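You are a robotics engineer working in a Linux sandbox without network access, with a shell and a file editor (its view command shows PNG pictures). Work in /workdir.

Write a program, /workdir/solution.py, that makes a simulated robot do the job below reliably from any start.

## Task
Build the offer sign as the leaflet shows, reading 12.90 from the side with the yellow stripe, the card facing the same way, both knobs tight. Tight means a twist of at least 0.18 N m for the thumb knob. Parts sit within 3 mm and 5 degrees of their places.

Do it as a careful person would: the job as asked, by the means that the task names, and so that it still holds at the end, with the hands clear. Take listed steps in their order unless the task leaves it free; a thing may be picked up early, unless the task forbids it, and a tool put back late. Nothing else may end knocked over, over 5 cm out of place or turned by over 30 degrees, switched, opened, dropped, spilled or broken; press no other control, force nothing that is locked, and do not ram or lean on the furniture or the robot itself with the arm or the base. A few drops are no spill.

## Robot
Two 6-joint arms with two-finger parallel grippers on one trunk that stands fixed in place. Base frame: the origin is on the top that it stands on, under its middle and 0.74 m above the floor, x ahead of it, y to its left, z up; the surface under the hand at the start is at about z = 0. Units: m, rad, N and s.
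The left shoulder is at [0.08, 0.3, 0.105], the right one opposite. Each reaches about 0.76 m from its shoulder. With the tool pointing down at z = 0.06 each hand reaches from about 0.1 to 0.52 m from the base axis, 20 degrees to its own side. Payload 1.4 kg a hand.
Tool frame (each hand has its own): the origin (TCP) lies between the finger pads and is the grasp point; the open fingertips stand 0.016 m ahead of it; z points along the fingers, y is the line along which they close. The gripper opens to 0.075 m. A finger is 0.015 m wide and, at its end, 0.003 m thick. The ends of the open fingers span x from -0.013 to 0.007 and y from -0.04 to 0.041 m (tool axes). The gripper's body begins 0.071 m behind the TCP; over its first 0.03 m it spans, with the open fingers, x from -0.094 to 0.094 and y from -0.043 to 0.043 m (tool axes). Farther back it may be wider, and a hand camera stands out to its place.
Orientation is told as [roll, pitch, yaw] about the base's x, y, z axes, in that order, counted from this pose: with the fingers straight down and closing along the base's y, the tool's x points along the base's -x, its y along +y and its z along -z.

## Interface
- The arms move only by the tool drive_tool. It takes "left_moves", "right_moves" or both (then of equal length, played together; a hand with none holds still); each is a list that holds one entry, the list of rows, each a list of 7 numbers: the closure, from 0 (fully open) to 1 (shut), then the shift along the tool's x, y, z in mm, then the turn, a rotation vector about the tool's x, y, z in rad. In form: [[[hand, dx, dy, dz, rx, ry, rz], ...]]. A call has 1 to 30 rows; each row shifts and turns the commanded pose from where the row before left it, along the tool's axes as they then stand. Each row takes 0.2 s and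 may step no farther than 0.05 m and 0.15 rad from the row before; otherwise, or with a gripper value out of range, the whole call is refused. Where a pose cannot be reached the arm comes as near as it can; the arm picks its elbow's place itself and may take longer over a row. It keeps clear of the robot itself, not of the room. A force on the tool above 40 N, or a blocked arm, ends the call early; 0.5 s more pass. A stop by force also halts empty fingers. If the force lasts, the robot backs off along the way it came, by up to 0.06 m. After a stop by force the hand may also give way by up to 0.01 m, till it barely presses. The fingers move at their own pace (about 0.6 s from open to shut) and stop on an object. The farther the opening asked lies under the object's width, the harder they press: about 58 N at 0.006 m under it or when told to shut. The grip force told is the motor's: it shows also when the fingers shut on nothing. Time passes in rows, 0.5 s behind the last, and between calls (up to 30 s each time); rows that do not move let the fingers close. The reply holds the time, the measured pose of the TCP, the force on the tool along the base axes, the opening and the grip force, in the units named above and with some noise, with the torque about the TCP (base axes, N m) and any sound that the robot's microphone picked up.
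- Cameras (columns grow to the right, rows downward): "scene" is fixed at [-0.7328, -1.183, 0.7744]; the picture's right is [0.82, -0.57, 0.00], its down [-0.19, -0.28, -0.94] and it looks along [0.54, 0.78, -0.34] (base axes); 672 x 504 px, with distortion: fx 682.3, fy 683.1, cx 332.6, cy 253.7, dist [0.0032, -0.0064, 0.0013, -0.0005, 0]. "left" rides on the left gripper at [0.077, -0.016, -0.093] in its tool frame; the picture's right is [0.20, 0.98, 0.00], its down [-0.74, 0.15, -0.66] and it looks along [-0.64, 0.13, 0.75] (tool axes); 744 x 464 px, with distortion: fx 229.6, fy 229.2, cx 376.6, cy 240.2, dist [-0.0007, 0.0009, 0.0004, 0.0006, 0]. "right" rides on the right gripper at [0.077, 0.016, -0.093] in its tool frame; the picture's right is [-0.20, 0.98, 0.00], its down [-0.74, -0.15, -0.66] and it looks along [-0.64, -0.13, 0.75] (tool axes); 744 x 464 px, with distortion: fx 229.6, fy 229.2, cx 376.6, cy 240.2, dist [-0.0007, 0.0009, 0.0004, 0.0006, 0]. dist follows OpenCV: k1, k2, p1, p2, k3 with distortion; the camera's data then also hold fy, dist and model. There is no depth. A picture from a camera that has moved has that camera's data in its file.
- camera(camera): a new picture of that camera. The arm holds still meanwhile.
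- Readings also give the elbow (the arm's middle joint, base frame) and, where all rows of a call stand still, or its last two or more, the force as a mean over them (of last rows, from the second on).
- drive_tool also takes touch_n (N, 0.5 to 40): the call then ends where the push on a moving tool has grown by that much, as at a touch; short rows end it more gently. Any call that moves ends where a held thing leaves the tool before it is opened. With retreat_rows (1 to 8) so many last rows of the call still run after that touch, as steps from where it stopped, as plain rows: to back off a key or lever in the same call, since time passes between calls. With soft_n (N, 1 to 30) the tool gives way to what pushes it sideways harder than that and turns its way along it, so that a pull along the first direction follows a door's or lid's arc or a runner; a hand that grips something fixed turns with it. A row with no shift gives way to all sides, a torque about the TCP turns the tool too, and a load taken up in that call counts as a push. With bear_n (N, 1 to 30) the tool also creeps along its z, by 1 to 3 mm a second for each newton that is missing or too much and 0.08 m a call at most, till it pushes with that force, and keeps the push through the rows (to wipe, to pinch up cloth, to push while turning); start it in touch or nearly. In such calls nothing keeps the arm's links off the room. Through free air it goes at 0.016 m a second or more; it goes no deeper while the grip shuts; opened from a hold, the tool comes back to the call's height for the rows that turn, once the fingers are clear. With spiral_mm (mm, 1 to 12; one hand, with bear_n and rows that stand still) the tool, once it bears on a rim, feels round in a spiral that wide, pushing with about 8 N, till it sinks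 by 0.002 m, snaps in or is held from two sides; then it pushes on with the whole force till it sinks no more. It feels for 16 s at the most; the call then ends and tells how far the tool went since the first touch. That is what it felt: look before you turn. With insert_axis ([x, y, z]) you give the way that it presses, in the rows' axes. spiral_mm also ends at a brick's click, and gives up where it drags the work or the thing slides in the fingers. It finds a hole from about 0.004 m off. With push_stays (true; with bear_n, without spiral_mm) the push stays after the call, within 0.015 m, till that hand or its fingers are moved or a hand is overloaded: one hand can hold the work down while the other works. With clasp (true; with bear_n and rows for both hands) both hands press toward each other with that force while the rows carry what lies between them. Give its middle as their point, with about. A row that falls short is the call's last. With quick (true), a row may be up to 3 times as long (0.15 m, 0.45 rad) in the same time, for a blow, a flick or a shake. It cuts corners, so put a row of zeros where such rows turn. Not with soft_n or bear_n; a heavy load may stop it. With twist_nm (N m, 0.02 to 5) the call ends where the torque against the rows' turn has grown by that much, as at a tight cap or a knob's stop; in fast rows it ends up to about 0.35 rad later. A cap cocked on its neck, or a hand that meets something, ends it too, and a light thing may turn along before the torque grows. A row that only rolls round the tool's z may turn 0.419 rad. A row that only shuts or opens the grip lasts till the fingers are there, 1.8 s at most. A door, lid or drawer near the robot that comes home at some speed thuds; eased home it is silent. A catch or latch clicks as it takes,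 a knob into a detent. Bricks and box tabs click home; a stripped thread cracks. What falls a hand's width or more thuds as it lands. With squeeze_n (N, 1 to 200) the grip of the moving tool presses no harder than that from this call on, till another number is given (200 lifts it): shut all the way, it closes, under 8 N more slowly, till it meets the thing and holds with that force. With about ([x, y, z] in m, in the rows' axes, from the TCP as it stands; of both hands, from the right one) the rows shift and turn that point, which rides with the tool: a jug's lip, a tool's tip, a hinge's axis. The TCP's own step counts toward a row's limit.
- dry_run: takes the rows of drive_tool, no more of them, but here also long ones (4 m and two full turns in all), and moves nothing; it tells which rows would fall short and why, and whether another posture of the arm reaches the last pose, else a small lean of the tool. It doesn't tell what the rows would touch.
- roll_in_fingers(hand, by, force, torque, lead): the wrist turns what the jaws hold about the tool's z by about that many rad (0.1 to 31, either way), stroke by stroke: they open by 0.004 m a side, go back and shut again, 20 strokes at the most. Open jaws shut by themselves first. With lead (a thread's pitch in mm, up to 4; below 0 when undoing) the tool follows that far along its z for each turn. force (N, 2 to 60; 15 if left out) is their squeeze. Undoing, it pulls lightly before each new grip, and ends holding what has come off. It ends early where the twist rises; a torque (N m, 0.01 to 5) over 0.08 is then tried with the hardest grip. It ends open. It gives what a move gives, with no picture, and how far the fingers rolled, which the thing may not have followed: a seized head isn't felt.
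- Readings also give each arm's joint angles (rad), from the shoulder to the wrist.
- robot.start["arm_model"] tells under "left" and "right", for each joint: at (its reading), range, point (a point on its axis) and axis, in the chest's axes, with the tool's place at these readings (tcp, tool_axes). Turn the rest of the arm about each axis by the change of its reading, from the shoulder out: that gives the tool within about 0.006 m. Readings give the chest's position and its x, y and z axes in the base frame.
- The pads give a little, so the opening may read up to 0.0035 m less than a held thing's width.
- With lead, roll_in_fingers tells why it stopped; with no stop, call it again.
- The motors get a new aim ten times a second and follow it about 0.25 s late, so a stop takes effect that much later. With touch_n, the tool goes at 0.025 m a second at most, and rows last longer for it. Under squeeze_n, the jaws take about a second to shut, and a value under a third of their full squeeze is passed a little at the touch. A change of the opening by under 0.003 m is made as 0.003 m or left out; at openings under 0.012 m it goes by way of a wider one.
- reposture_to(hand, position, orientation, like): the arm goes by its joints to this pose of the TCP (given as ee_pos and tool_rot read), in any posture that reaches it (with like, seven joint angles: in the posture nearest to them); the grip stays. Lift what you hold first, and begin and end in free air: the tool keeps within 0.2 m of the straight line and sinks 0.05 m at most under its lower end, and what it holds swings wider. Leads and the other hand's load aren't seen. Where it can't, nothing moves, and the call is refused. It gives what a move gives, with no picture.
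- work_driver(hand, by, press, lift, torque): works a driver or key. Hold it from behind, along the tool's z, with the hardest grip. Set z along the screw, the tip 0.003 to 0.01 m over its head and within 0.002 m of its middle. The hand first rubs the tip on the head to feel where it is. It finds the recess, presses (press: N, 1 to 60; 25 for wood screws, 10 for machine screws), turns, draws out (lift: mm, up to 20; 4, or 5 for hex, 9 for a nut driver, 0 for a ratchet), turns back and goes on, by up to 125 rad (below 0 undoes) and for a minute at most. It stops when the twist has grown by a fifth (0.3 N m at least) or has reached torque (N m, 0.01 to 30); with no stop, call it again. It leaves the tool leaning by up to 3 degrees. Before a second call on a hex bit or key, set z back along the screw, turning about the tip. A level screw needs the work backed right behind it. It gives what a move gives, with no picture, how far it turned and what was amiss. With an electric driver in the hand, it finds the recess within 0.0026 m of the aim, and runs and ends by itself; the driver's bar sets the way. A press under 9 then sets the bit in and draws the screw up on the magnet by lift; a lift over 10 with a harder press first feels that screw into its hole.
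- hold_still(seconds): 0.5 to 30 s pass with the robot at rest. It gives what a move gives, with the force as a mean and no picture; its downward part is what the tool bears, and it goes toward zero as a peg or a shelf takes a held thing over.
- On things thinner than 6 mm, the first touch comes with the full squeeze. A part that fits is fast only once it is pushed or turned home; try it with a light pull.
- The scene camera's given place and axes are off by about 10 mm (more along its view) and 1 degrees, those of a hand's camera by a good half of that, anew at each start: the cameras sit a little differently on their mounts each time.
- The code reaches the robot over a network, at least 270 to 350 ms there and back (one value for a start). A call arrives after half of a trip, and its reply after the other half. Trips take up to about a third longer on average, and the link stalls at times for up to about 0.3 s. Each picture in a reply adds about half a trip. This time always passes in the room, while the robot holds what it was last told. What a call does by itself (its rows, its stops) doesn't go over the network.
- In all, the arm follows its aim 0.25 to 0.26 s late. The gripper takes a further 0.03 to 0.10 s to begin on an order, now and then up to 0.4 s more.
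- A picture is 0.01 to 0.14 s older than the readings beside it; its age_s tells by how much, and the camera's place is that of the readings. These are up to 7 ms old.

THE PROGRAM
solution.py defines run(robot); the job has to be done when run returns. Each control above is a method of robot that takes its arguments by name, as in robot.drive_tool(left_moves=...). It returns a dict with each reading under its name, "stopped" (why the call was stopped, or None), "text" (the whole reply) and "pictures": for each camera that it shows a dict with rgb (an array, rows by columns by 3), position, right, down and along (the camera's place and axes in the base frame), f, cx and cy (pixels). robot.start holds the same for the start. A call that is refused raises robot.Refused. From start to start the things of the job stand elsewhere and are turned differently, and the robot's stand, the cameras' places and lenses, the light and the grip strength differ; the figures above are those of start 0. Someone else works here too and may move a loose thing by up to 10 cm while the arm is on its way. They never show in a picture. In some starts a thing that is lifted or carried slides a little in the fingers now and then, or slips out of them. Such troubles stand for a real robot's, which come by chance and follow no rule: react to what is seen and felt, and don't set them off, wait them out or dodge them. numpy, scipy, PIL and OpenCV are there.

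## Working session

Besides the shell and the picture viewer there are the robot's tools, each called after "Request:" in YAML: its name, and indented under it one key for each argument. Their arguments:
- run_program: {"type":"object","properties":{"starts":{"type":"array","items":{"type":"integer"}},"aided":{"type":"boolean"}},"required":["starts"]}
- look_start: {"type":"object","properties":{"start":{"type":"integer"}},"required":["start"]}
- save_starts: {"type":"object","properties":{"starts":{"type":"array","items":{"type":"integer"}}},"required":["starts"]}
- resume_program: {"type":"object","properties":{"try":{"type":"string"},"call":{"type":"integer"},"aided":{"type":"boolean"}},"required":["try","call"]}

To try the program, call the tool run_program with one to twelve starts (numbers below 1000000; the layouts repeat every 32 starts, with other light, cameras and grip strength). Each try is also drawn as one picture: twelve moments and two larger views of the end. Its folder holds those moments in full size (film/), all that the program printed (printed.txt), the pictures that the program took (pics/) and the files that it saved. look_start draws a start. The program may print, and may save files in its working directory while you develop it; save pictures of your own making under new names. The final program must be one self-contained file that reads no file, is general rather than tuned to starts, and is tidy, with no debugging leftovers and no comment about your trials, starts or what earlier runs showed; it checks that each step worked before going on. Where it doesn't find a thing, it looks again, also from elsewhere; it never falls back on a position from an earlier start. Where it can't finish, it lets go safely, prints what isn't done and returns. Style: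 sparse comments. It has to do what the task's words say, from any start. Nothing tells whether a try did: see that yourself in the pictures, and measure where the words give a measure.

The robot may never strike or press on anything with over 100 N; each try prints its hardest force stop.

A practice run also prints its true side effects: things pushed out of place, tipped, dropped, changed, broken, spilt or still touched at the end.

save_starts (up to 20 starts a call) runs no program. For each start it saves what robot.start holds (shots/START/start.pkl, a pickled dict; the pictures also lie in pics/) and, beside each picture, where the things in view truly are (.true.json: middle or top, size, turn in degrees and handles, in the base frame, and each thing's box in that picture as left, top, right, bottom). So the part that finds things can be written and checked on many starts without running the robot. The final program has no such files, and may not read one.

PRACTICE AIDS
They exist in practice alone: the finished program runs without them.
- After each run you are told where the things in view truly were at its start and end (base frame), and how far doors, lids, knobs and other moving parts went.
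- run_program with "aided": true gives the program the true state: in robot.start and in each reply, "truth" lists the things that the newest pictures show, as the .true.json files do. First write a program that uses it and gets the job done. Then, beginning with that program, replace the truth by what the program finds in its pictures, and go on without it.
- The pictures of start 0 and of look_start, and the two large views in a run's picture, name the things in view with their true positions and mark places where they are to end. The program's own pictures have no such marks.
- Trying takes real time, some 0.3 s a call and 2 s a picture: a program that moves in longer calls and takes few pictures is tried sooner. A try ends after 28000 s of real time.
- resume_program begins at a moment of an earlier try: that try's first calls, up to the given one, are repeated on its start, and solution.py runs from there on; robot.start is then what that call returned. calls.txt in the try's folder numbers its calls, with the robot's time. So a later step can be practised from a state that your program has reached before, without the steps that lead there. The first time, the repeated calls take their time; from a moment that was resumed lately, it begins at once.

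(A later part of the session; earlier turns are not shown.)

```bash
cd /workdir && cat src/j1_survey.py src/j2_read.py
```

```text
# ---------------------------------------------------------------- looking the table over

# Postures of the left arm, high and close to its shoulder, for use before anything is known.
FIRST_LOOKS = np.array([[0.35, -0.55, 1.5, 1.43, 0.2, -1.8], [-0.1, -0.5, 1.5, 1.43, 0.5, -1.85],
                        [-0.6, -0.3, 1.25, 1.44, -0.12, 1.6], [0, -0.4, 1.45, 1.43, -0.5, 1.6],
                        [0.45, -0.55, 1.5, 1.43, -0.5, 1.6], [1.2, -0.5, 1.63, 1.3, -0.59, 1.58]])
BENCH = block((-0.62, 0.53), (-0.27, 0.47), (-1, 1))
IN_HOLDER = {CARD: [(0, 0.024, 0.031)], POST: [(-0.03, -0.02, 0.079), (0.03, -0.02, 0.079)]}


class Surveyor(Planner):
    """Moves the cameras about to find the parts and to calibrate the arms on them."""

    def __init__(self, robot):
        super().__init__()
        self.drive, self.pictures = Driver(robot, self.arms), []
        self.holder, self.leaflet = self.add("holder", HOLDER), self.add("leaflet", LEAFLET)
        self.card, self.posts = self.add("card", CARD), [self.add("post", POST) for _ in range(2)]
        self.rails = [self.add("tile rail", TILE_RAIL), self.add("card rail", CARD_RAIL), self.add("top rail", TOP_RAIL)]
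        self.tiles = [self.add("tile", TILES["2"]) for _ in TILES]
        self.knobs = [self.add("knob", KNOB) for _ in range(2)]
        self.stowed, self.tumbled = [*self.posts, self.card], set()

    def go(self, arm, q):
        self.drive.travel(arm, self.route(arm, q))

    def visit(self, arm, q):
        """Go to a viewpoint; one that can't be got to is not offered again."""
        try:
            self.go(arm, q)
        except Astray:
            raise
        except Trouble:
            self.pools[arm] = self.pools[arm][norm(self.pools[arm] - q) > 0.4]
            return False
        return True

    def park(self, arm):
        if abs(arm.q - mirrored(arm, PARK)).max() > 0.06:
            self.go(arm, mirrored(arm, PARK))
        if arm.closure and not arm.held:
            self.drive.grip(arm, FULL_GAP)

    def snap(self, arm):
        self.pictures = self.pictures[-35:] + [self.drive.picture(arm)]
        return self.pictures[-1]

    def look(self, arm, things=None):
        return self.take_in(self.snap(arm), things)

    def on_bench(self, points):
        T, half = BENCH
        return (abs(apply(inv(self.base.T @ T), points.reshape(-1, 3))) < half).all(1).reshape(points.shape[:-1])

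    def vacant(self, points):
        return self.on_bench(points) & (gaps_to_boxes(points, 0, self.boxes()) > 0.004)

    def first_looks(self):
        for arm in self.arms:
            self.drive.rise(arm)
            self.park(arm)
        for arm in self.arms:
            for q in mirrored(arm, FIRST_LOOKS):
                self.go(arm, q)
                self.snap(arm)
            blurred = copy.copy(self.pictures[-1])
            blurred.rgb = np.median([picture.rgb for picture in self.pictures[-len(FIRST_LOOKS):]], 0)
            self.learn_lens(blurred)
            self.windows[arm] = self.pictures[-1]
            self.park(arm)

    def place_base(self):
        T, score, picture = max(((*self.find_base(picture), picture) for picture in self.pictures),
                                key=lambda hit: hit[1])
        if score < 0.55:
            raise Trouble("the base is not to be seen")
        self.put(self.base, frame(pos(T) * [1, 1, 0] + 0.018 * EZ, rot(2, yaw_of(T))), [0.03, 0.03, 0, 0, 0, 0.1])
        calibration = Calibration(self, self.base)
        for each in sorted(self.pictures, key=lambda each: each is not picture):
            calibration.add(each)
        return calibration

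    def calibrate(self, arm, calibration):
        """Look at the base from several sides."""
        points = apply(self.base.T, grid([-0.13, -0.06, 0, 0.06, 0.13], [-0.048, 0.048], [0]))
        used, found = [], 0

        def merit(shown, rays, q):
            middle = rays.mean(1)
            fresh = np.prod([ramp(norm(q - other), 0.3, 1.8) for other in used], 0)
            return shown.mean(1) ** 2 * ramp(norm(middle), 0.8, 0.25) * ramp(unit(middle)[:, 2], 0.2, 0.6) * fresh

        while found < 3 and len(used) < 6:
            used.append(self.viewpoint(arm, points, merit, [self.base])[0])
            found += self.visit(arm, used[-1]) and calibration.add(self.snap(arm))
        self.park(arm)

    def cover(self, centre, radius, times, use):
        """Take and use pictures till every spot of the bench within radius has shown well, so many times."""
        steps = np.arange(-radius, radius, min(radius / 4, 0.055))
        points = np.c_[centre[:2] + grid(steps, steps), np.full(len(steps) ** 2, 0.015)]
        points = points[self.vacant(points) & (norm(points[:, :2] - centre[:2]) < radius)
                        & (np.minimum(*(norm(points - arm.home) for arm in self.arms)) < 0.8)]

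        def quality(shown, rays):
            return shown * ramp(norm(rays), 0.7, 0.35) * ramp(unit(rays)[..., 2], 0.25, 0.55)

        def covered(picture):
            return quality(in_sight(picture, points, self.boxes()), pos(picture.pose()) - points)

        def merit(shown, rays, q):
            fresh = np.prod([ramp(norm(q - old.q), 0.1, 0.8) for old in self.pictures if old.arm is arm], 0)
            return 3 * fresh * np.clip(wanted, 0, quality(shown, rays)).mean(1)

        wanted = np.full(len(points), times) - sum(map(covered, self.pictures))
        for arm in sorted(self.arms, key=lambda arm: norm(arm.home - centre)):
            for _ in range(9):
                q, worth = self.viewpoint(arm, points, merit)
                if worth < 0.1:
                    break
                if self.visit(arm, q):
                    use(self.snap(arm))
                    wanted = wanted - covered(self.pictures[-1])
            self.park(arm)

    def assign(self, things, shapes, pictures, centre, radius, turns=UPRIGHT, least=0.38):
        """Give the things that are not placed yet the best of the hits for these shapes."""
        missing, hits = [thing for thing in things if thing.T is None], []

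        def fits_in(shape, T):
            return self.vacant(apply(T, grid(np.linspace(-0.4, 0.4, 9), [0], [0]) * shape.size)).all()

        for shape in shapes if missing else ():
            missing[0].shape = shape
            for T, score in self.hunt(shape, pictures, self.vacant, centre, radius, turns, len(missing) + 5):
                if score > 0.4 and fits_in(shape, T):
                    T = self.sharpen(shape, T, pictures)
                    hits.append((score * self.support(missing[0], T, pictures) * (0.95 + 0.05 * T[2, 2]), T, shape))
        for score, T, shape in sorted(hits, key=lambda hit: -hit[0]):
            if score > least and missing and fits_in(shape, T):
                note("hit %s %s" % (things[0].name, np.round(pos(T), 3)), score, None)
                missing[0].shape = shape
                self.settle_on(missing.pop(0), T, pictures)

    def best_hit(self, thing, groups, pictures):
        """The score and pose of the best match among groups of rough poses."""
        views, hits = [self.open_view(picture) for picture in pictures], []
        for poses in groups:
            T, score = self.polish(thing.shape, poses, pictures, views)
            T = self.sharpen(thing.shape, T, pictures)
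            hits.append((score * self.support(thing, T, pictures), T, poses))
        note(thing.name, [hit[0] for hit in hits], None)
        return max(hits, key=lambda hit: hit[0])

    def place_leaflet(self, pictures):
        spots = grid(np.arange(-0.3, 0.5, 0.025), np.arange(0.2, 0.42, 0.025), [-0.018])
        poses = self.base.T @ frame(spots) @ LEAFLET.resting(LEAFLET_LEAN)
        score, T, _ = self.best_hit(self.leaflet, np.array_split(poses, 6), pictures)
        if score > 0.15:
            self.settle_on(self.leaflet, T, pictures, [0.004, 0.004, 0.002, 0.005, 0.005, 0.02])

    def green_seen(self, T, pictures):
        """How much of the green picture on its front a card at T shows."""
        spots, total = apply(T, CARD.badge[1][:, :3]) - 0.001 * T[:3, 1], 0
        for picture in pictures:
            camera = picture.pose()
            facing = ramp(unit(pos(camera) - pos(T)) @ -T[:3, 1], 0.1, 0.4)
            green = picture.tint(GREEN, picture.pixels(apply(inv(camera), spots)))
            total += facing * (in_sight(picture, spots, self.boxes([self.card])) * (green - 0.2)).mean()
        return total

    def fill_holder(self, pictures):
        """Place what still stands in the holder; the card tells which way round that is."""
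        turns = frame(R=rot(2, np.array([0, np.pi])))
        groups = [way @ frame(IN_HOLDER[CARD][0]) @ turns for way in self.holder.T @ turns]
        poses = self.best_hit(self.card, groups, pictures)[2]
        self.holder.T = poses[0] @ inv(frame(IN_HOLDER[CARD][0]))
        note("green", [self.green_seen(T, pictures) for T in poses], None)
        self.settle_on(self.card, max(poses, key=lambda T: self.green_seen(T, pictures)), pictures, STANDING)
        for post, place in zip(self.posts, IN_HOLDER[POST]):
            if post in self.stowed:
                self.settle_on(post, self.holder.T @ frame(place), pictures, STANDING)

    def find_all(self, pictures):
        centre = pos(self.base.T @ BENCH[0])
        if self.leaflet.T is None:
            self.place_leaflet(pictures)
        self.assign([self.holder], [HOLDER], pictures, centre, 0.65)
        if self.holder.T is not None and self.card.T is None:
            self.fill_holder(pictures)
        for rail in self.rails:
            self.assign([rail], [rail.shape], pictures, centre, 0.65)
        self.assign(self.tiles, [TILES[mark] for mark in ".19"], pictures, centre, 0.65)
        self.assign(self.knobs, [KNOB], pictures, centre, 0.65)

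    def survey(self):
        self.first_looks()
        calibration = self.place_base()
        self.pictures = []
        for arm in self.arms:
            self.calibrate(arm, calibration)
        self.cover(pos(self.base.T @ BENCH[0]), 0.7, 3, calibration.add)
        self.pin(self.base)
        self.find_all(self.pictures)
        for times in (4, 6):
            if len(self.known()) < len(self.things):
                self.cover(pos(self.base.T @ BENCH[0]), 0.7, times, self.take_in)
                self.find_all(self.pictures)
        self.unseen = UNSEEN[1:] if self.leaflet.T is None else []

    def turn_over(self, thing):
        """Give a thing that has tumbled the half turn that shows most of its edges."""
        def evidence(T):
            self.put(thing, T, FOUND)
            total = 0
            for picture in self.nearest_views(T, self.pictures, 4):
                count = len(Outline(picture, thing.shape, T, self.boxes([thing])).points)
                total += count * ((self.track(picture, thing, need=np.inf) or 0.45) - 0.45 + 0.02 * T[2, 2])
            return total

        self.settle_on(thing, max(thing.T @ frame(R=HALF_TURNS), key=evidence), self.pictures)

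    def find_again(self, things, guesses=()):
        """Look for things that are no longer where they were: at the poses guessed for the first, nearby, everywhere."""
        first, centre = things[0], pos(things[0].pose())
        stowed = self.stowed if first is self.holder else []
        for arm in sorted(self.arms, key=lambda arm: norm(pos(arm.tool()) - centre), reverse=True):
            self.park(arm)
        for thing in [*things, *stowed]:
            thing.T = None
        heights = [0.05] + [pos(T)[2] + first.shape.size[2] / 2 for T in guesses] + [0.165] * len(stowed)
        self.unseen = self.unseen + [(inv(self.base.T) @ frame(centre * [1, 1, 0]), np.r_[0.2, 0.2, max(heights) - 0.01])]
        self.pictures = []
        try:
            for radius, times, least in ((0.17, 2.5, 0.52), (0.17, 5, 0.38), (0.35, 3, 0.38), (0.8, 3, 0.38)):
                self.cover(centre, radius, times, self.take_in)
                share, T = max(((self.support(first, T, self.pictures, STANDING), T) for T in guesses if first.T is None),
                               key=lambda hit: hit[0], default=(0, None))
                note("guess", share, None)
                for thing in things[int(share > 0.7):]:
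                    turns = np.array([R for R in rests_of(thing.shape) if R[2, 2] > -0.5 or thing in self.tumbled])
                    self.assign([thing], [thing.shape], self.pictures, centre, radius, turns, least)
                if first.T is None and share > 0.55:
                    self.settle_on(first, T, self.pictures, STANDING)
                if all(thing.T is not None for thing in things):
                    break
            if stowed and first.T is not None:
                self.fill_holder(self.pictures)
        finally:
            self.unseen.pop()
# ---------------------------------------------------------------- reading the tiles

def oval(x, z, half_width, half_height):
    return rot(2, np.arange(17) * np.pi / 8)[:, :2, 0] * (half_width, half_height) + (x, z)


# The pen strokes of the figures, in mm from the middle of a tile's face.
STROKES = {"1": [[(-6, 8), (0.5, 12), (0.5, -11)], [(-7, -11), (8, -11)]],
           "2": [[(-6.5, 6.5), (-5, 10), (0, 11.5), (4.5, 10), (6.2, 6), (4.5, 2), (-4, -5.5), (-6.8, -11), (7.5, -11)]],
           "3": [[(-6.5, 7), (-4.5, 10.5), (0, 11.5), (4.5, 10), (6, 6), (4, 2), (-1.5, 0.5), (4, -1), (6.7, -5.5),
                  (5, -10), (0, -11.7), (-5, -10.2), (-7, -6.5)]],
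           "9": [oval(-0.3, 4.3, 6.3, 7), [(6.5, 4), (6.5, -3), (4.5, -9.5), (0, -11.7), (-4, -10.5), (-6, -7.5)]],
           "0": [oval(0, 0, 6.5, 11.6)], ".": [oval(0, -11, 1, 1)]}
STROKES["6"] = [-np.array(stroke) for stroke in STROKES["9"]]
MARKS, PRICE = "".join(STROKES), "12.90"


@cache
def figure(mark):
    """The ink on a face, a pixel to the mm."""
    ink = np.zeros((47 * 8, 33 * 8), np.uint8)
    lines = [np.int32((np.array(stroke) * [1, -1] + [16.5, 23.5]) * 8) for stroke in STROKES[mark]]
    cv2.polylines(ink, lines, False, 255, 32)
    return cv2.resize(ink, (33, 47), interpolation=cv2.INTER_AREA).astype(np.float32) / 255


def misfits(picture, T, reach, boxes):
    """How much worse than a blank each mark fits the front of a tile at T, over reach mm to either side."""
    face = apply(T, grid(range(18, -19, -1), [-7], range(-reach, reach + 1))[:, ::-1] * MM)
    ray = apply(inv(T), pos(picture.pose())) + 0.007 * EY
    u = picture.pixels(apply(inv(picture.pose()), face)).reshape(37, -1, 2)
    steps = np.array([u[18, 1] - u[18, 0], u[19, 0] - u[18, 0]])
    area = abs(np.linalg.det(steps))
    if ray[1] > -0.2 * norm(ray) or area < 0.14 or in_sight(picture, face[::7], boxes).mean() < 0.93:
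        return np.zeros(len(MARKS))
    r, g, _ = cv2.split(picture.sample(u))
    ink = (r - g) / np.median(r)
    ink = (ink - ink.mean()).ravel()
    blur = np.exp(-0.5 * (norm(grid(range(-8, 9), range(-8, 9))[:, ::-1] @ steps) / 0.85) ** 2).reshape(17, 17)
    costs = []
    for mark in MARKS:
        model = cv2.filter2D(figure(mark), -1, blur / blur.sum())[:, 13 - reach:20 + reach]
        models = np.lib.stride_tricks.sliding_window_view(model, u.shape[:2]).reshape(-1, ink.size)
        models = models - models.mean(1, keepdims=True)
        depth = np.clip(models @ ink / (norm(models) ** 2 + 1e-6), 0.25, 0.8)
        costs.append(((ink - depth[:, None] * models) ** 2).mean(1).min())
    return 10 * min(area, 0.6) * np.log((np.array(costs) + 2e-4) / ((ink ** 2).mean() + 2e-4))


class Reader(Surveyor):
    """Tells the tiles apart, and their fronts from their backs."""

    def facings(self, tile, upright=True):
        """The poses that look the same as a tile's own but for the print."""
        turns = rot(2, np.arange(0, 4, 1 if tile.shape is TILES["."] else 2) * QUARTER)
        return tile.T @ frame(R=turns if upright else np.concatenate([turns, turns @ rot(1, np.pi)]))

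    def doubts(self, tile, poses):
        reach, boxes = (5 if tile.shape is TILES["."] else 12), self.boxes([tile])
        return np.array([sum(misfits(picture, T, reach, boxes) for picture in self.pictures) for T in poses])

    def look_at_fronts(self, poses, used):
        """Take a picture of as many of these tiles' fronts as can be; False if none can be shown."""
        points, fronts = apply(poses, -0.007 * EY), -poses[:, :3, 1]

        def merit(shown, rays, q):
            area = (unit(rays) * fronts).sum(-1) * (0.23 / np.maximum(norm(rays), 0.15)) ** 2
            fresh = np.prod([ramp(norm(q - other), 0.1, 0.6) for other in used], 0)
            return fresh * (shown * ramp(area, 0.12, 0.6)).sum(1)

        (q, worth), arm = max(((self.viewpoint(arm, points + 0.003 * fronts, merit), arm) for arm in self.arms),
                              key=lambda option: option[0][1])
        if worth > 0.1:
            used.append(q)
            self.park(self.other(arm))
            if self.visit(arm, q):
                self.look(arm)
        return worth > 0.1

    def read_tiles(self):
        """Give each tile its mark and turn it the right way round, with closer looks where needed."""
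        tiles, used = [tile for tile in self.tiles if tile.T is not None], []
        while True:
            poses = [self.facings(tile) for tile in tiles]
            doubts = [self.doubts(tile, ways) + 4 * ((tile.shape is TILES["."]) != (np.array([*MARKS]) == "."))
                      for tile, ways in zip(tiles, poses)]
            costs = np.array([doubt.min(0) for doubt in doubts])
            pairs, sure, unread = list(zip(*linear_sum_assignment(costs))), {}, []
            for i, k in pairs:
                rival = costs + 1e3 * np.outer(np.arange(len(tiles)) == i, np.arange(len(MARKS)) == k)
                lead = rival[linear_sum_assignment(rival)].sum() - costs[linear_sum_assignment(costs)].sum()
                sure[MARKS[k]] = min(lead, np.diff(np.sort(doubts[i][:, k]))[0])
                if min(sure[MARKS[k]], -costs[i, k]) < 3:
                    unread += list(poses[i][doubts[i].min(1) < 2.5])
            done = all(min(sure[MARKS[k]], -costs[i, k]) >= 3 for i, k in pairs if MARKS[k] in PRICE)
            note("read " + " ".join("%s:%.1f" % x for x in sure.items()), len(unread), None)
            if done or not unread or len(used) >= 10 or not self.look_at_fronts(np.array(unread), used):
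                break
        if min(sure.get(mark, 0) for mark in PRICE) < 1.5:
            raise Failure("the tiles can't all be read")
        for i, k in pairs:
            tiles[i].name, tiles[i].shape = "tile " + MARKS[k], TILES[MARKS[k]]
            self.settle_on(tiles[i], poses[i][doubts[i][:, k].argmin()], self.pictures)

    def read_again(self, tile):
        """Turn a tile that has been moved the right way round; False if its print can't be seen."""
        used, k = [], MARKS.index(tile.name[-1])
        while True:
            poses = self.facings(tile, upright=False)
            doubts = self.doubts(tile, poses)[:, k] * (0.88 + 0.12 * poses[:, 2, 2]) - 1.5 * poses[:, 2, 2]
            sure = doubts.min() < -3 and np.diff(np.sort(doubts))[0] > 2
            if sure or len(used) >= 4 or not self.look_at_fronts(poses[doubts <= max(doubts.min(), 2.5)], used):
                tile.T = poses[doubts.argmin()]
                return sure
```

```bash
cd /workdir && cat src/h_plan.py src/i_drive.py
```

```text
# ---------------------------------------------------------------- keeping clear

# The walls and the neighbouring kit, and what is assumed until the table has been looked over,
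# all in the frame of the sign's base.
SURROUNDINGS = [block((-2, 2), (0.48, 1.5), (-0.1, 1)), block((-2, -0.87), (-1, 1), (-0.1, 1)),
                block((0.585, 1.6), (-0.08, 0.5), (-0.1, 0.08)), block((0.75, 1.6), (0.2, 0.5), (-0.1, 0.27))]
UNSEEN = [block((-0.8, 0.8), (-0.12, 0.5), (-0.1, 0.165)), block((-0.3, 0.8), (0.26, 0.5), (-0.1, 0.26))]
SHOULDERS = [block((0.01, 0.11), (y - 0.05, y + 0.05), (0.03, 0.16)) for y in (0.3, -0.3)]
# The robot may refuse to bring these balls together.
HAND_BULK = np.array([[-0.028, 0, -0.052, 0.09], [0.075, -0.028, -0.12, 0.03]])
ARM_FEET = grid([0.035], [0.3, -0.3], [0.03], [0.1])
LEVERS = np.array([0.4, 0.4, 0.35, 0.22, 0.2, 0.13])
LOW_THINGS = block((-1, 1), (-1, 1), (-0.1, 0.045))
ROOMY = 0.035
PARK = np.array([1.0, -0.45, 1.4, 1.3, 0, 0])


def mirrored(arm, q):
    """A posture of the left arm, as this arm takes it."""
    return q * [arm.side, 1, 1, 1, arm.side, arm.side]


def gaps_to_boxes(centres, radii, boxes):
    """How far each ball stays from all boxes, up to ROOMY."""
    points, radii = centres.reshape(-1, 3), np.broadcast_to(radii, centres.shape[:-1]).ravel()
    order, gaps = np.argsort(points[:, 2] - radii), np.full(len(points), ROOMY)
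    points, radii = points[order], radii[order]
    lowest, reach = points[:, 2] - radii - ROOMY, radii.max() + ROOMY
    low, high = points.min(0) - reach, points.max(0) + reach
    for T, half in boxes:
        extent = abs(axes(T)) @ half
        if (pos(T) + extent > low).all() and (pos(T) - extent < high).all():
            n = np.searchsorted(lowest, T[2, 3] + extent[2])
            outside = abs((points[:n] - pos(T)) @ axes(T)) - half
            depth = np.minimum(np.maximum(np.maximum(outside[:, 0], outside[:, 1]), outside[:, 2]), 0)
            gaps[:n] = np.minimum(gaps[:n], norm(np.maximum(outside, 0)) + depth - radii[:n])
    return gaps[np.argsort(order)].reshape(centres.shape[:-1])


def gaps_to_balls(centres, radii, others, other_radii):
    square = ((centres ** 2).sum(-1)[..., None] + (others ** 2).sum(-1)[..., None, :]
              - 2 * centres @ others.swapaxes(-1, -2))
    return (np.sqrt(np.maximum(square, 0)) - other_radii).min(-1) - radii


def gap_to_feet(arm, q):
    bulk = apply(arm.tool(q), HAND_BULK[:, :3] * [1, arm.side, 1])
    return gaps_to_balls(bulk, HAND_BULK[:, 3], ARM_FEET[:, :3], ARM_FEET[:, 3]).min(1)


def posture_pool(arm):
    """Random postures in which the hand is ahead of the robot and points downward, and the arm leans on its shoulder."""
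    pool = []
    for q in RNG.uniform([-2, -0.9, 0.5, -1.2, -1.3, -1.95], [2, 1.6, 2.7, 1.47, 1.3, 1.95], (25, 10000, 6)):
        tool = shifted(chain(q)[2], arm.home)
        q = q[(tool[:, 2, 3] > 0.06) & (tool[:, 2, 3] < 0.42) & (tool[:, 2, 2] < -0.2) & (tool[:, 0, 3] > 0)]
        pool.append(q[weight_torque(q)[:, 1] > 0.5])
    return np.vstack(pool)[:25000]


class Planner(Sight):
    """Works out postures and paths that keep the arms clear of everything known."""

    def __init__(self):
        super().__init__()
        self.base = self.add("base", BASE)
        self.unseen = UNSEEN
        self.pools = {arm: posture_pool(arm) for arm in self.arms}
        self.windows = {}

    def other(self, arm):
        return self.arms[arm is self.arms[0]]

    def obstacles(self, skip=()):
        if self.base.T is None:
            return list(FIXTURES)
        return self.boxes(skip) + SHOULDERS + [(self.base.T @ T, half) for T, half in SURROUNDINGS + self.unseen]

    def gaps(self, arm, q, gap, groups, load=None, working=False, alone=False):
        """For each posture the gaps to groups of boxes, the table, the arm itself, the arms' feet and the other arm.

        load is a carried thing's points in the tool's frame. At work the fingers' gaps count
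        for more than they are. Alone, the other arm is taken to be parked.
        """
        if not len(q):
            return np.zeros((0, len(groups) + 4))
        if len(q) > 400:
            gap = np.broadcast_to(gap, len(q))
            return np.vstack([self.gaps(arm, q[k], gap[k], groups, load, working, alone)
                              for k in np.array_split(np.arange(len(q)), len(q) // 300 + 1)])
        centres, radii = arm.balls(q, gap)
        fingers = 2 * len(FINGER)
        radii = radii + np.r_[np.zeros(fingers + len(PALM)), np.full(LIMB_BALLS, 0.006)]
        upper, upper_radii = centres[:, -LIMB_BALLS:][:, :4], radii[-LIMB_BALLS:][:4]
        hand = np.arange(len(radii) - LIMB_BALLS)
        if load is not None:
            centres = np.concatenate([apply(arm.tool(q), load), centres], 1)
            radii, hand = np.r_[np.zeros(len(load)), radii], np.arange(len(hand) + len(load))
        rest = np.r_[hand, len(hand) + np.arange(2, LIMB_BALLS)]
        deft = working * (rest < fingers)
        columns = [(gaps_to_boxes(centres[:, rest], radii[rest], boxes) * (1 + 1.2 * deft)).min(1) for boxes in groups]
        columns += [((centres[:, rest, 2] - radii[rest]) * (1 + 5 * deft)).min(1),
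                    gaps_to_balls(centres[:, hand[::3]], radii[hand[::3]], upper, upper_radii).min(1),
                    0.02 + gap_to_feet(arm, q) / 3 if working else gap_to_feet(arm, q),
                    self.gap_to_arm(self.other(arm), centres, radii, alone)]
        return np.stack(columns, 1)

    def gap_to_arm(self, arm, centres, radii, parked):
        balls, sizes = arm.balls(mirrored(arm, PARK) if parked else arm.q, arm.gap)
        near = ((centres > balls.min(0) - 0.14) & (centres < balls.max(0) + 0.14)).all(-1).any(1)
        gaps, kept = np.full(len(centres), ROOMY), np.r_[0:2 * len(FINGER):4, 2 * len(FINGER):len(sizes)]
        balls, sizes = balls[kept], sizes[kept]
        if arm.held and not parked:
            carried = apply(arm.tool(), self.load_of(arm))[::2]
            balls, sizes = np.vstack([balls, carried]), np.r_[sizes, np.zeros(len(carried))]
        gaps[near] = gaps_to_balls(centres[near], radii, balls, sizes).min(1) - 0.015
        return gaps

    def clearance(self, arm, q, gap, boxes, load=None, working=False, alone=False):
        return self.gaps(arm, q, gap, [boxes], load, working, alone).min(1)

    def load_of(self, arm):
        return apply(arm.held.T, arm.held.shape.rim) if arm.held else None

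    def route(self, arm, goal):
        """Corners of a joint path from the arm's posture to goal, found by growing a tree from either end."""
        boxes, load, ends = self.obstacles([arm.held]), self.load_of(arm), np.array([arm.goal, goal])
        levers = LEVERS + (0 if load is None else norm(load).max() / 2)
        gaps = partial(self.gaps, arm, gap=max(arm.gap, FULL_GAP * (1 - arm.closure)), load=load)
        if not within_limits(goal, 0):
            raise Trouble(f"out of the {arm.name} arm's reach")
        if gaps(ends, groups=[[LOW_THINGS]])[:, 0].min() > 0.014:
            boxes.append(LOW_THINGS)
        # Near an end the way may be as narrow as it is there, but only toward what makes it narrow.
        kinds = [3, 1] @ np.digitize(gaps(ends, groups=[[box] for box in boxes])[:, :len(boxes)], [0.012, 0.028])
        groups = [list(itertools.compress(boxes, kinds == kind)) for kind in set(kinds)]
        room = gaps(ends, groups=groups)

        def lengths(a, b):
            return norm((a[:, None] - b) * levers)

        def free_share(a, b):
            counts = (norm((b - a) * levers) / 0.012).astype(int) + 2
            which = np.repeat(np.arange(len(b)), counts)
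            t = np.concatenate([np.arange(1, count + 1) / count for count in counts])
            q = b[which] + (1 - t[:, None]) * (a - b)[which]
            needed = np.minimum((room + 0.15 * lengths(q, ends)[..., None]).min(1) - 0.002, margin)
            blocked = (gaps(q, groups=groups) < needed).any(1)
            shares = np.ones(len(b))
            np.minimum.at(shares, which[blocked], (t - 1 / counts[which])[blocked])
            return shares

        def straightened(path):
            path, corners = np.array(path), []
            while len(path) > 1:
                path = path[1 + max(np.flatnonzero(free_share(path[0], path[1:]) == 1), default=0):]
                corners.append(path[0])
            return corners

        trees = [[[end]] for end in ends]
        for attempt in range(200):
            margin, side = np.interp(attempt, [8, 70], [0.028, 0.012]), attempt % 2
            nodes, others = (np.array([path[-1] for path in trees[k]]) for k in (side, 1 - side))
            apart = lengths(nodes[-30:], others)
            k = apart.min(1).argsort()[:6]
            pairs = np.c_[k + len(nodes) - len(apart), apart.argmin(1)[k]]
            for a, b in pairs[free_share(nodes[pairs[:, 0]], others[pairs[:, 1]]) == 1][:1]:
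                return straightened((trees[side][a] + trees[1 - side][b][::-1])[::1 - 2 * side])
            origins = nodes[RNG.integers(len(nodes), size=24)]
            tools, steps = arm.tool(origins[:8]), RNG.uniform(0, 0.08, (2, 8, 1))
            targets = np.vstack([arm.solve(shifted(tools, steps[0] * EZ - steps[1] * tools[:, :3, 2])),
                                 origins[8:] + 0.35 * RNG.normal(size=(16, 6)), RNG.choice(self.pools[arm], 6),
                                 mirrored(arm, PARK)])
            targets = targets[within_limits(targets)]
            apart = lengths(targets, nodes)
            parents = apart.argmin(1)
            steps = (targets - nodes[parents]) * np.minimum(0.15 / (apart.min(1) + 1e-6), 1)[:, None]
            shares = free_share(nodes[parents], nodes[parents] + steps)
            trees[side] += [trees[side][k] + [nodes[k] + share * step]
                            for k, share, step in zip(parents, shares, steps) if share > 0.3]
        raise Trouble(f"no free way for the {arm.name} arm")

    def viewpoint(self, arm, points, merit, skip=(), taboo=()):
        """The posture from which the arm's camera sees points best, and its worth; taboo are further boxes.

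        merit turns what shows (postures by points) and the rays from the points to the camera into a worth.
        """
        pool, picture = RNG.permutation(self.pools[arm])[:2500000 // len(points)], self.windows[arm]

        def view(q):
            cameras = arm.tool(q) @ arm.lens()
            shown = picture.lookup(picture.window, picture.pixels(apply(inv(cameras), points)))
            return shown, pos(cameras)[:, None] - points, q

        def worth(shown, rays, q):
            return merit(shown, rays, q) - 0.06 * norm((q - arm.goal) * LEVERS)

        pool = pool[np.argsort(-np.concatenate([worth(*view(q)) for q in np.array_split(pool, 16)]))]
        boxes, load, free = self.obstacles([arm.held]) + list(taboo), self.load_of(arm), []
        for q in np.array_split(pool[:3000], 15):
            if len(free) < 60:
                free += list(q[self.clearance(arm, q, FULL_GAP, boxes, load) > 0.03])
        if not free:
            return arm.goal, -np.inf
        shown, rays, q = view(np.array(free[:80]))
        boxes, other = self.boxes([*skip, arm.held]), self.other(arm)
        own, sizes = arm.balls(q, FULL_GAP)
        for row, eye, centres in zip(shown, rays[:, 0] + points[0], own):
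            balls = np.vstack([np.c_[centres, sizes][-LIMB_BALLS:], np.column_stack(other.balls(other.q, other.gap))])
            row *= ~(behind(eye, points, boxes, 0.001) | behind_balls(eye, points, balls))
        worths = worth(shown, rays, q)
        return q[worths.argmax()], worths.max()
# ---------------------------------------------------------------- driving

def rows_through(q):
    poses = chain(q)[2]
    steps = inv(poses[:-1]) @ poses[1:]
    return np.c_[pos(steps) / MM, log_rot(axes(steps))]


class Driver:
    """Sends joint paths as rows, leading each joint by the lag that its friction causes."""

    def __init__(self, robot, arms):
        self.robot, self.arms, self.reply = robot, arms, None
        self.take(robot.hold_still(seconds=1.5))
        self.tool_from_camera = {arm: inv(camera_told(robot.camera(camera=arm.name)["pictures"][arm.name]))
                                 @ pose_told(self.reply, arm.name) for arm in arms}

    def take(self, reply):
        self.reply = reply
        for arm in self.arms:
            arm.read(reply)
        return reply

    def picture(self, arm):
        shot = self.robot.camera(camera=arm.name)["pictures"][arm.name]
        arm.read_pose(camera_told(shot) @ self.tool_from_camera[arm])
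        return Picture(arm, self.arms, shot)

    def anchor(self, arm, aim):
        """Rows only add to the commanded pose, and one that falls short offsets it; this sets it outright."""
        for q in (aim, arm.q):
            T = shifted(chain(q)[2], arm.home)
            like = np.insert(q * [-arm.side, 1, 1, 1, arm.side, arm.side] + [0, 0, 0, 0, np.pi / 2, 0], 2, 0)
            angles = Rotation.from_matrix(axes(T) @ DOWN).as_euler("xyz")
            with suppress(self.robot.Refused):
                self.take(self.robot.reposture_to(hand=arm.name, position=pos(T).tolist(),
                                                  orientation=angles.tolist(), like=like.tolist()))
                break
        arm.aim, arm.goal, arm.lean = q.copy(), arm.q.copy(), np.zeros(6)

    def send(self, arm, aims, rest=2, **options):
        path = [arm.aim]
        for aim in np.clip([*aims] + [aims[-1]] * rest, LOW + 0.004, HIGH - 0.004):
            for count in itertools.count(1):
                rows = rows_through(np.linspace(path[-1], aim, count + 1))
                if norm(rows[:, :3]).max() < 49 and norm(rows[:, 3:]).max() < 0.148:
                    break
            path += list(np.linspace(path[-1], aim, count + 1)[1:])
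        path, later = np.array(path[:31]), path[31:]
        rows = np.c_[np.full(len(path) - 1, arm.closure), rows_through(path)].round(9)
        self.command(arm, moves=[rows.tolist()], **options)
        arm.aim = path[-1]
        if "out of reach" in self.reply["text"]:
            self.anchor(arm, arm.q)
        if later:
            self.send(arm, later, 0, **options)

    def command(self, arm, moves, **options):
        try:
            stopped = self.take(self.robot.drive_tool(**{arm.name + "_moves": moves}, **options))["stopped"]
        except self.robot.Refused as refusal:
            stopped = refusal
        if stopped or arm.has_lost():
            self.anchor(arm, arm.q)
            raise Astray(arm.held) if arm.has_lost() else Trouble(f"the {arm.name} arm stopped: {stopped}")

    def allows(self, arm, q):
        """Whether the robot's guard against touching its own body lets an arm take a posture."""
        rows = np.c_[np.zeros(12), rows_through(np.linspace(arm.aim, q, 13))].round(9)
        with suppress(self.robot.Refused):
            text = self.robot.dry_run(**{arm.name + "_moves": [rows.tolist()]})["text"]
            return not ("robot's body" in text and "no clear posture" in text)
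        return True

    def follow(self, arm, goals, push=None, rest=2, **options):
        """Take the joints through goals. With push, a lead for their aims, the hand is meant to touch."""
        aims, start, end = [], arm.q, goals[-1]
        busy = abs(np.array(goals) - start).max(0) > 0.0015
        for goal in goals:
            step = goal - arm.goal
            arm.lean = busy * np.where(abs(step) > 1e-4, np.sign(step), arm.lean)
            arm.way = np.clip(arm.way + busy * step / 0.002, -1, 1)
            aims.append(self.neutral(arm, goal) + arm.lean * arm.lag)
            arm.goal = goal
        self.send(arm, np.array(aims) + (0 if push is None else push), rest, **options)
        beyond = chain(arm.q)[2][2, 3] < chain(end)[2][2, 3]
        if push is None or beyond and not np.any(push):
            miss = np.clip(end - arm.q, -0.012, 0.012) * abs(arm.lean) * (abs(arm.q - start) > 0.002)
            arm.bias = np.clip(arm.bias + 0.4 * miss, -0.02, 0.02)
            arm.lag = np.clip(arm.lag + 0.25 * miss * arm.lean, 0.5 * FRICTION_LAG, 1.8 * FRICTION_LAG)
        arm.goal = arm.q.copy()

    def travel(self, arm, corners):
        if abs(corners[-1] - arm.q).max() > 0.5:
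            self.anchor(arm, arm.q)
        goals, last = [], arm.goal
        for corner in corners:
            poses = chain(np.linspace(last, corner, 9))[2]
            steps = between(poses[:-1], poses[1:])
            count = 3 + int(8 * max(norm(steps[:, :3]).max() / 0.04, norm(steps[:, 3:]).max() / 0.13))
            pace = np.minimum(np.minimum(np.arange(count), np.arange(count)[::-1]) * 0.45 + 0.25, 1)
            goals += list(last + (corner - last) * (pace.cumsum() / pace.sum())[:, None])
            last = corner
        self.follow(arm, goals)

    def rise(self, arm):
        """Straight up from wherever the hand is, pitching it only as far as the wrist needs."""
        T = chain(arm.q)[2]
        pitches = exp_rot(np.arange(0, 1.2, 0.03)[:, None] * -chain(arm.q)[1][1])
        goals = []
        for lift in np.arange(0.02, max(0.245 - T[2, 3], 0.03), 0.02):
            q = joint_angles(frame(pos(T) + lift * EZ, pitches @ axes(T)))
            goals += list(q[within_limits(q)][:1])
        self.anchor(arm, goals[0] if goals else arm.q)
        if goals:
            self.follow(arm, goals)

    def reach(self, arm, poses):
        """Joint goals that take the tool through poses."""
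        way = np.clip(arm.way + (arm.solve(poses[-1], arm.way) - arm.q) / 0.002, -1, 1)
        goals = arm.solve(np.array(poses), way)
        if not within_limits(goals, -0.01).all():
            raise Trouble(f"out of the {arm.name} arm's reach")
        return goals

    def line(self, arm, T, pace=0.004, push=None, **options):
        """Straight to T, at so many metres a row."""
        start = arm.tool()
        step = between(start, T)
        count = int(max(norm(step[:3]), norm(step[3:]) / 8) / pace) + 2
        self.follow(arm, self.reach(arm, nudged(start, step * np.linspace(0, 1, count + 1)[1:, None])), push, **options)

    def lead(self, arm, q, force, point):
        """How far the aims must lead for the hand to push with force at a point of the tool's frame."""
        return arm.jacobian(q).T @ np.r_[force, np.cross(apply(arm.tool(q), point), force)] / STIFFNESS

    def neutral(self, arm, q):
        """The aim that would hold the arm at q if its joints had no friction."""
        return q + arm.bias + (self.lead(arm, q, arm.held.shape.weight * EZ, pos(arm.held.T)) if arm.held else 0)

    def settle(self, arm, T, points, tolerance, tries=6):
        """Jog sticking joints with short pulses till points of the tool lie as they would at T."""
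        extra = np.full(6, 0.005)
        for _ in range(tries):
            if norm(apply(arm.tool(), points) - apply(T, points)).max() < tolerance:
                return True
            goal, start = self.reach(arm, [T])[0], arm.q
            way = np.sign(goal - start) * (abs(goal - start) > [0.001, 0.001, 0.001, 0.0015, 0.0015, 0.002])
            self.send(arm, self.neutral(arm, goal) + np.outer([1, 0], way * (arm.lag + extra)), rest=1)
            share = (arm.q - start) * way / np.maximum(abs(goal - start), 1e-4)
            extra += abs(way) * np.select([share < 0.3, share > 1.6], [0.003, -0.003], 0)
            arm.way = np.clip(arm.way + (arm.q - start) / 0.002, -1, 1)
            arm.goal, arm.lean = arm.q.copy(), np.zeros(6)
        return False

    def grip(self, arm, gap, squeeze=200):
        arm.closure, arm.lean = float(np.clip(1 - gap / FULL_GAP, 0, 1)), np.zeros(6)
        self.send(arm, [self.neutral(arm, arm.q)], rest=4 if gap else 8, squeeze_n=squeeze)
        arm.goal = arm.q.copy()
```

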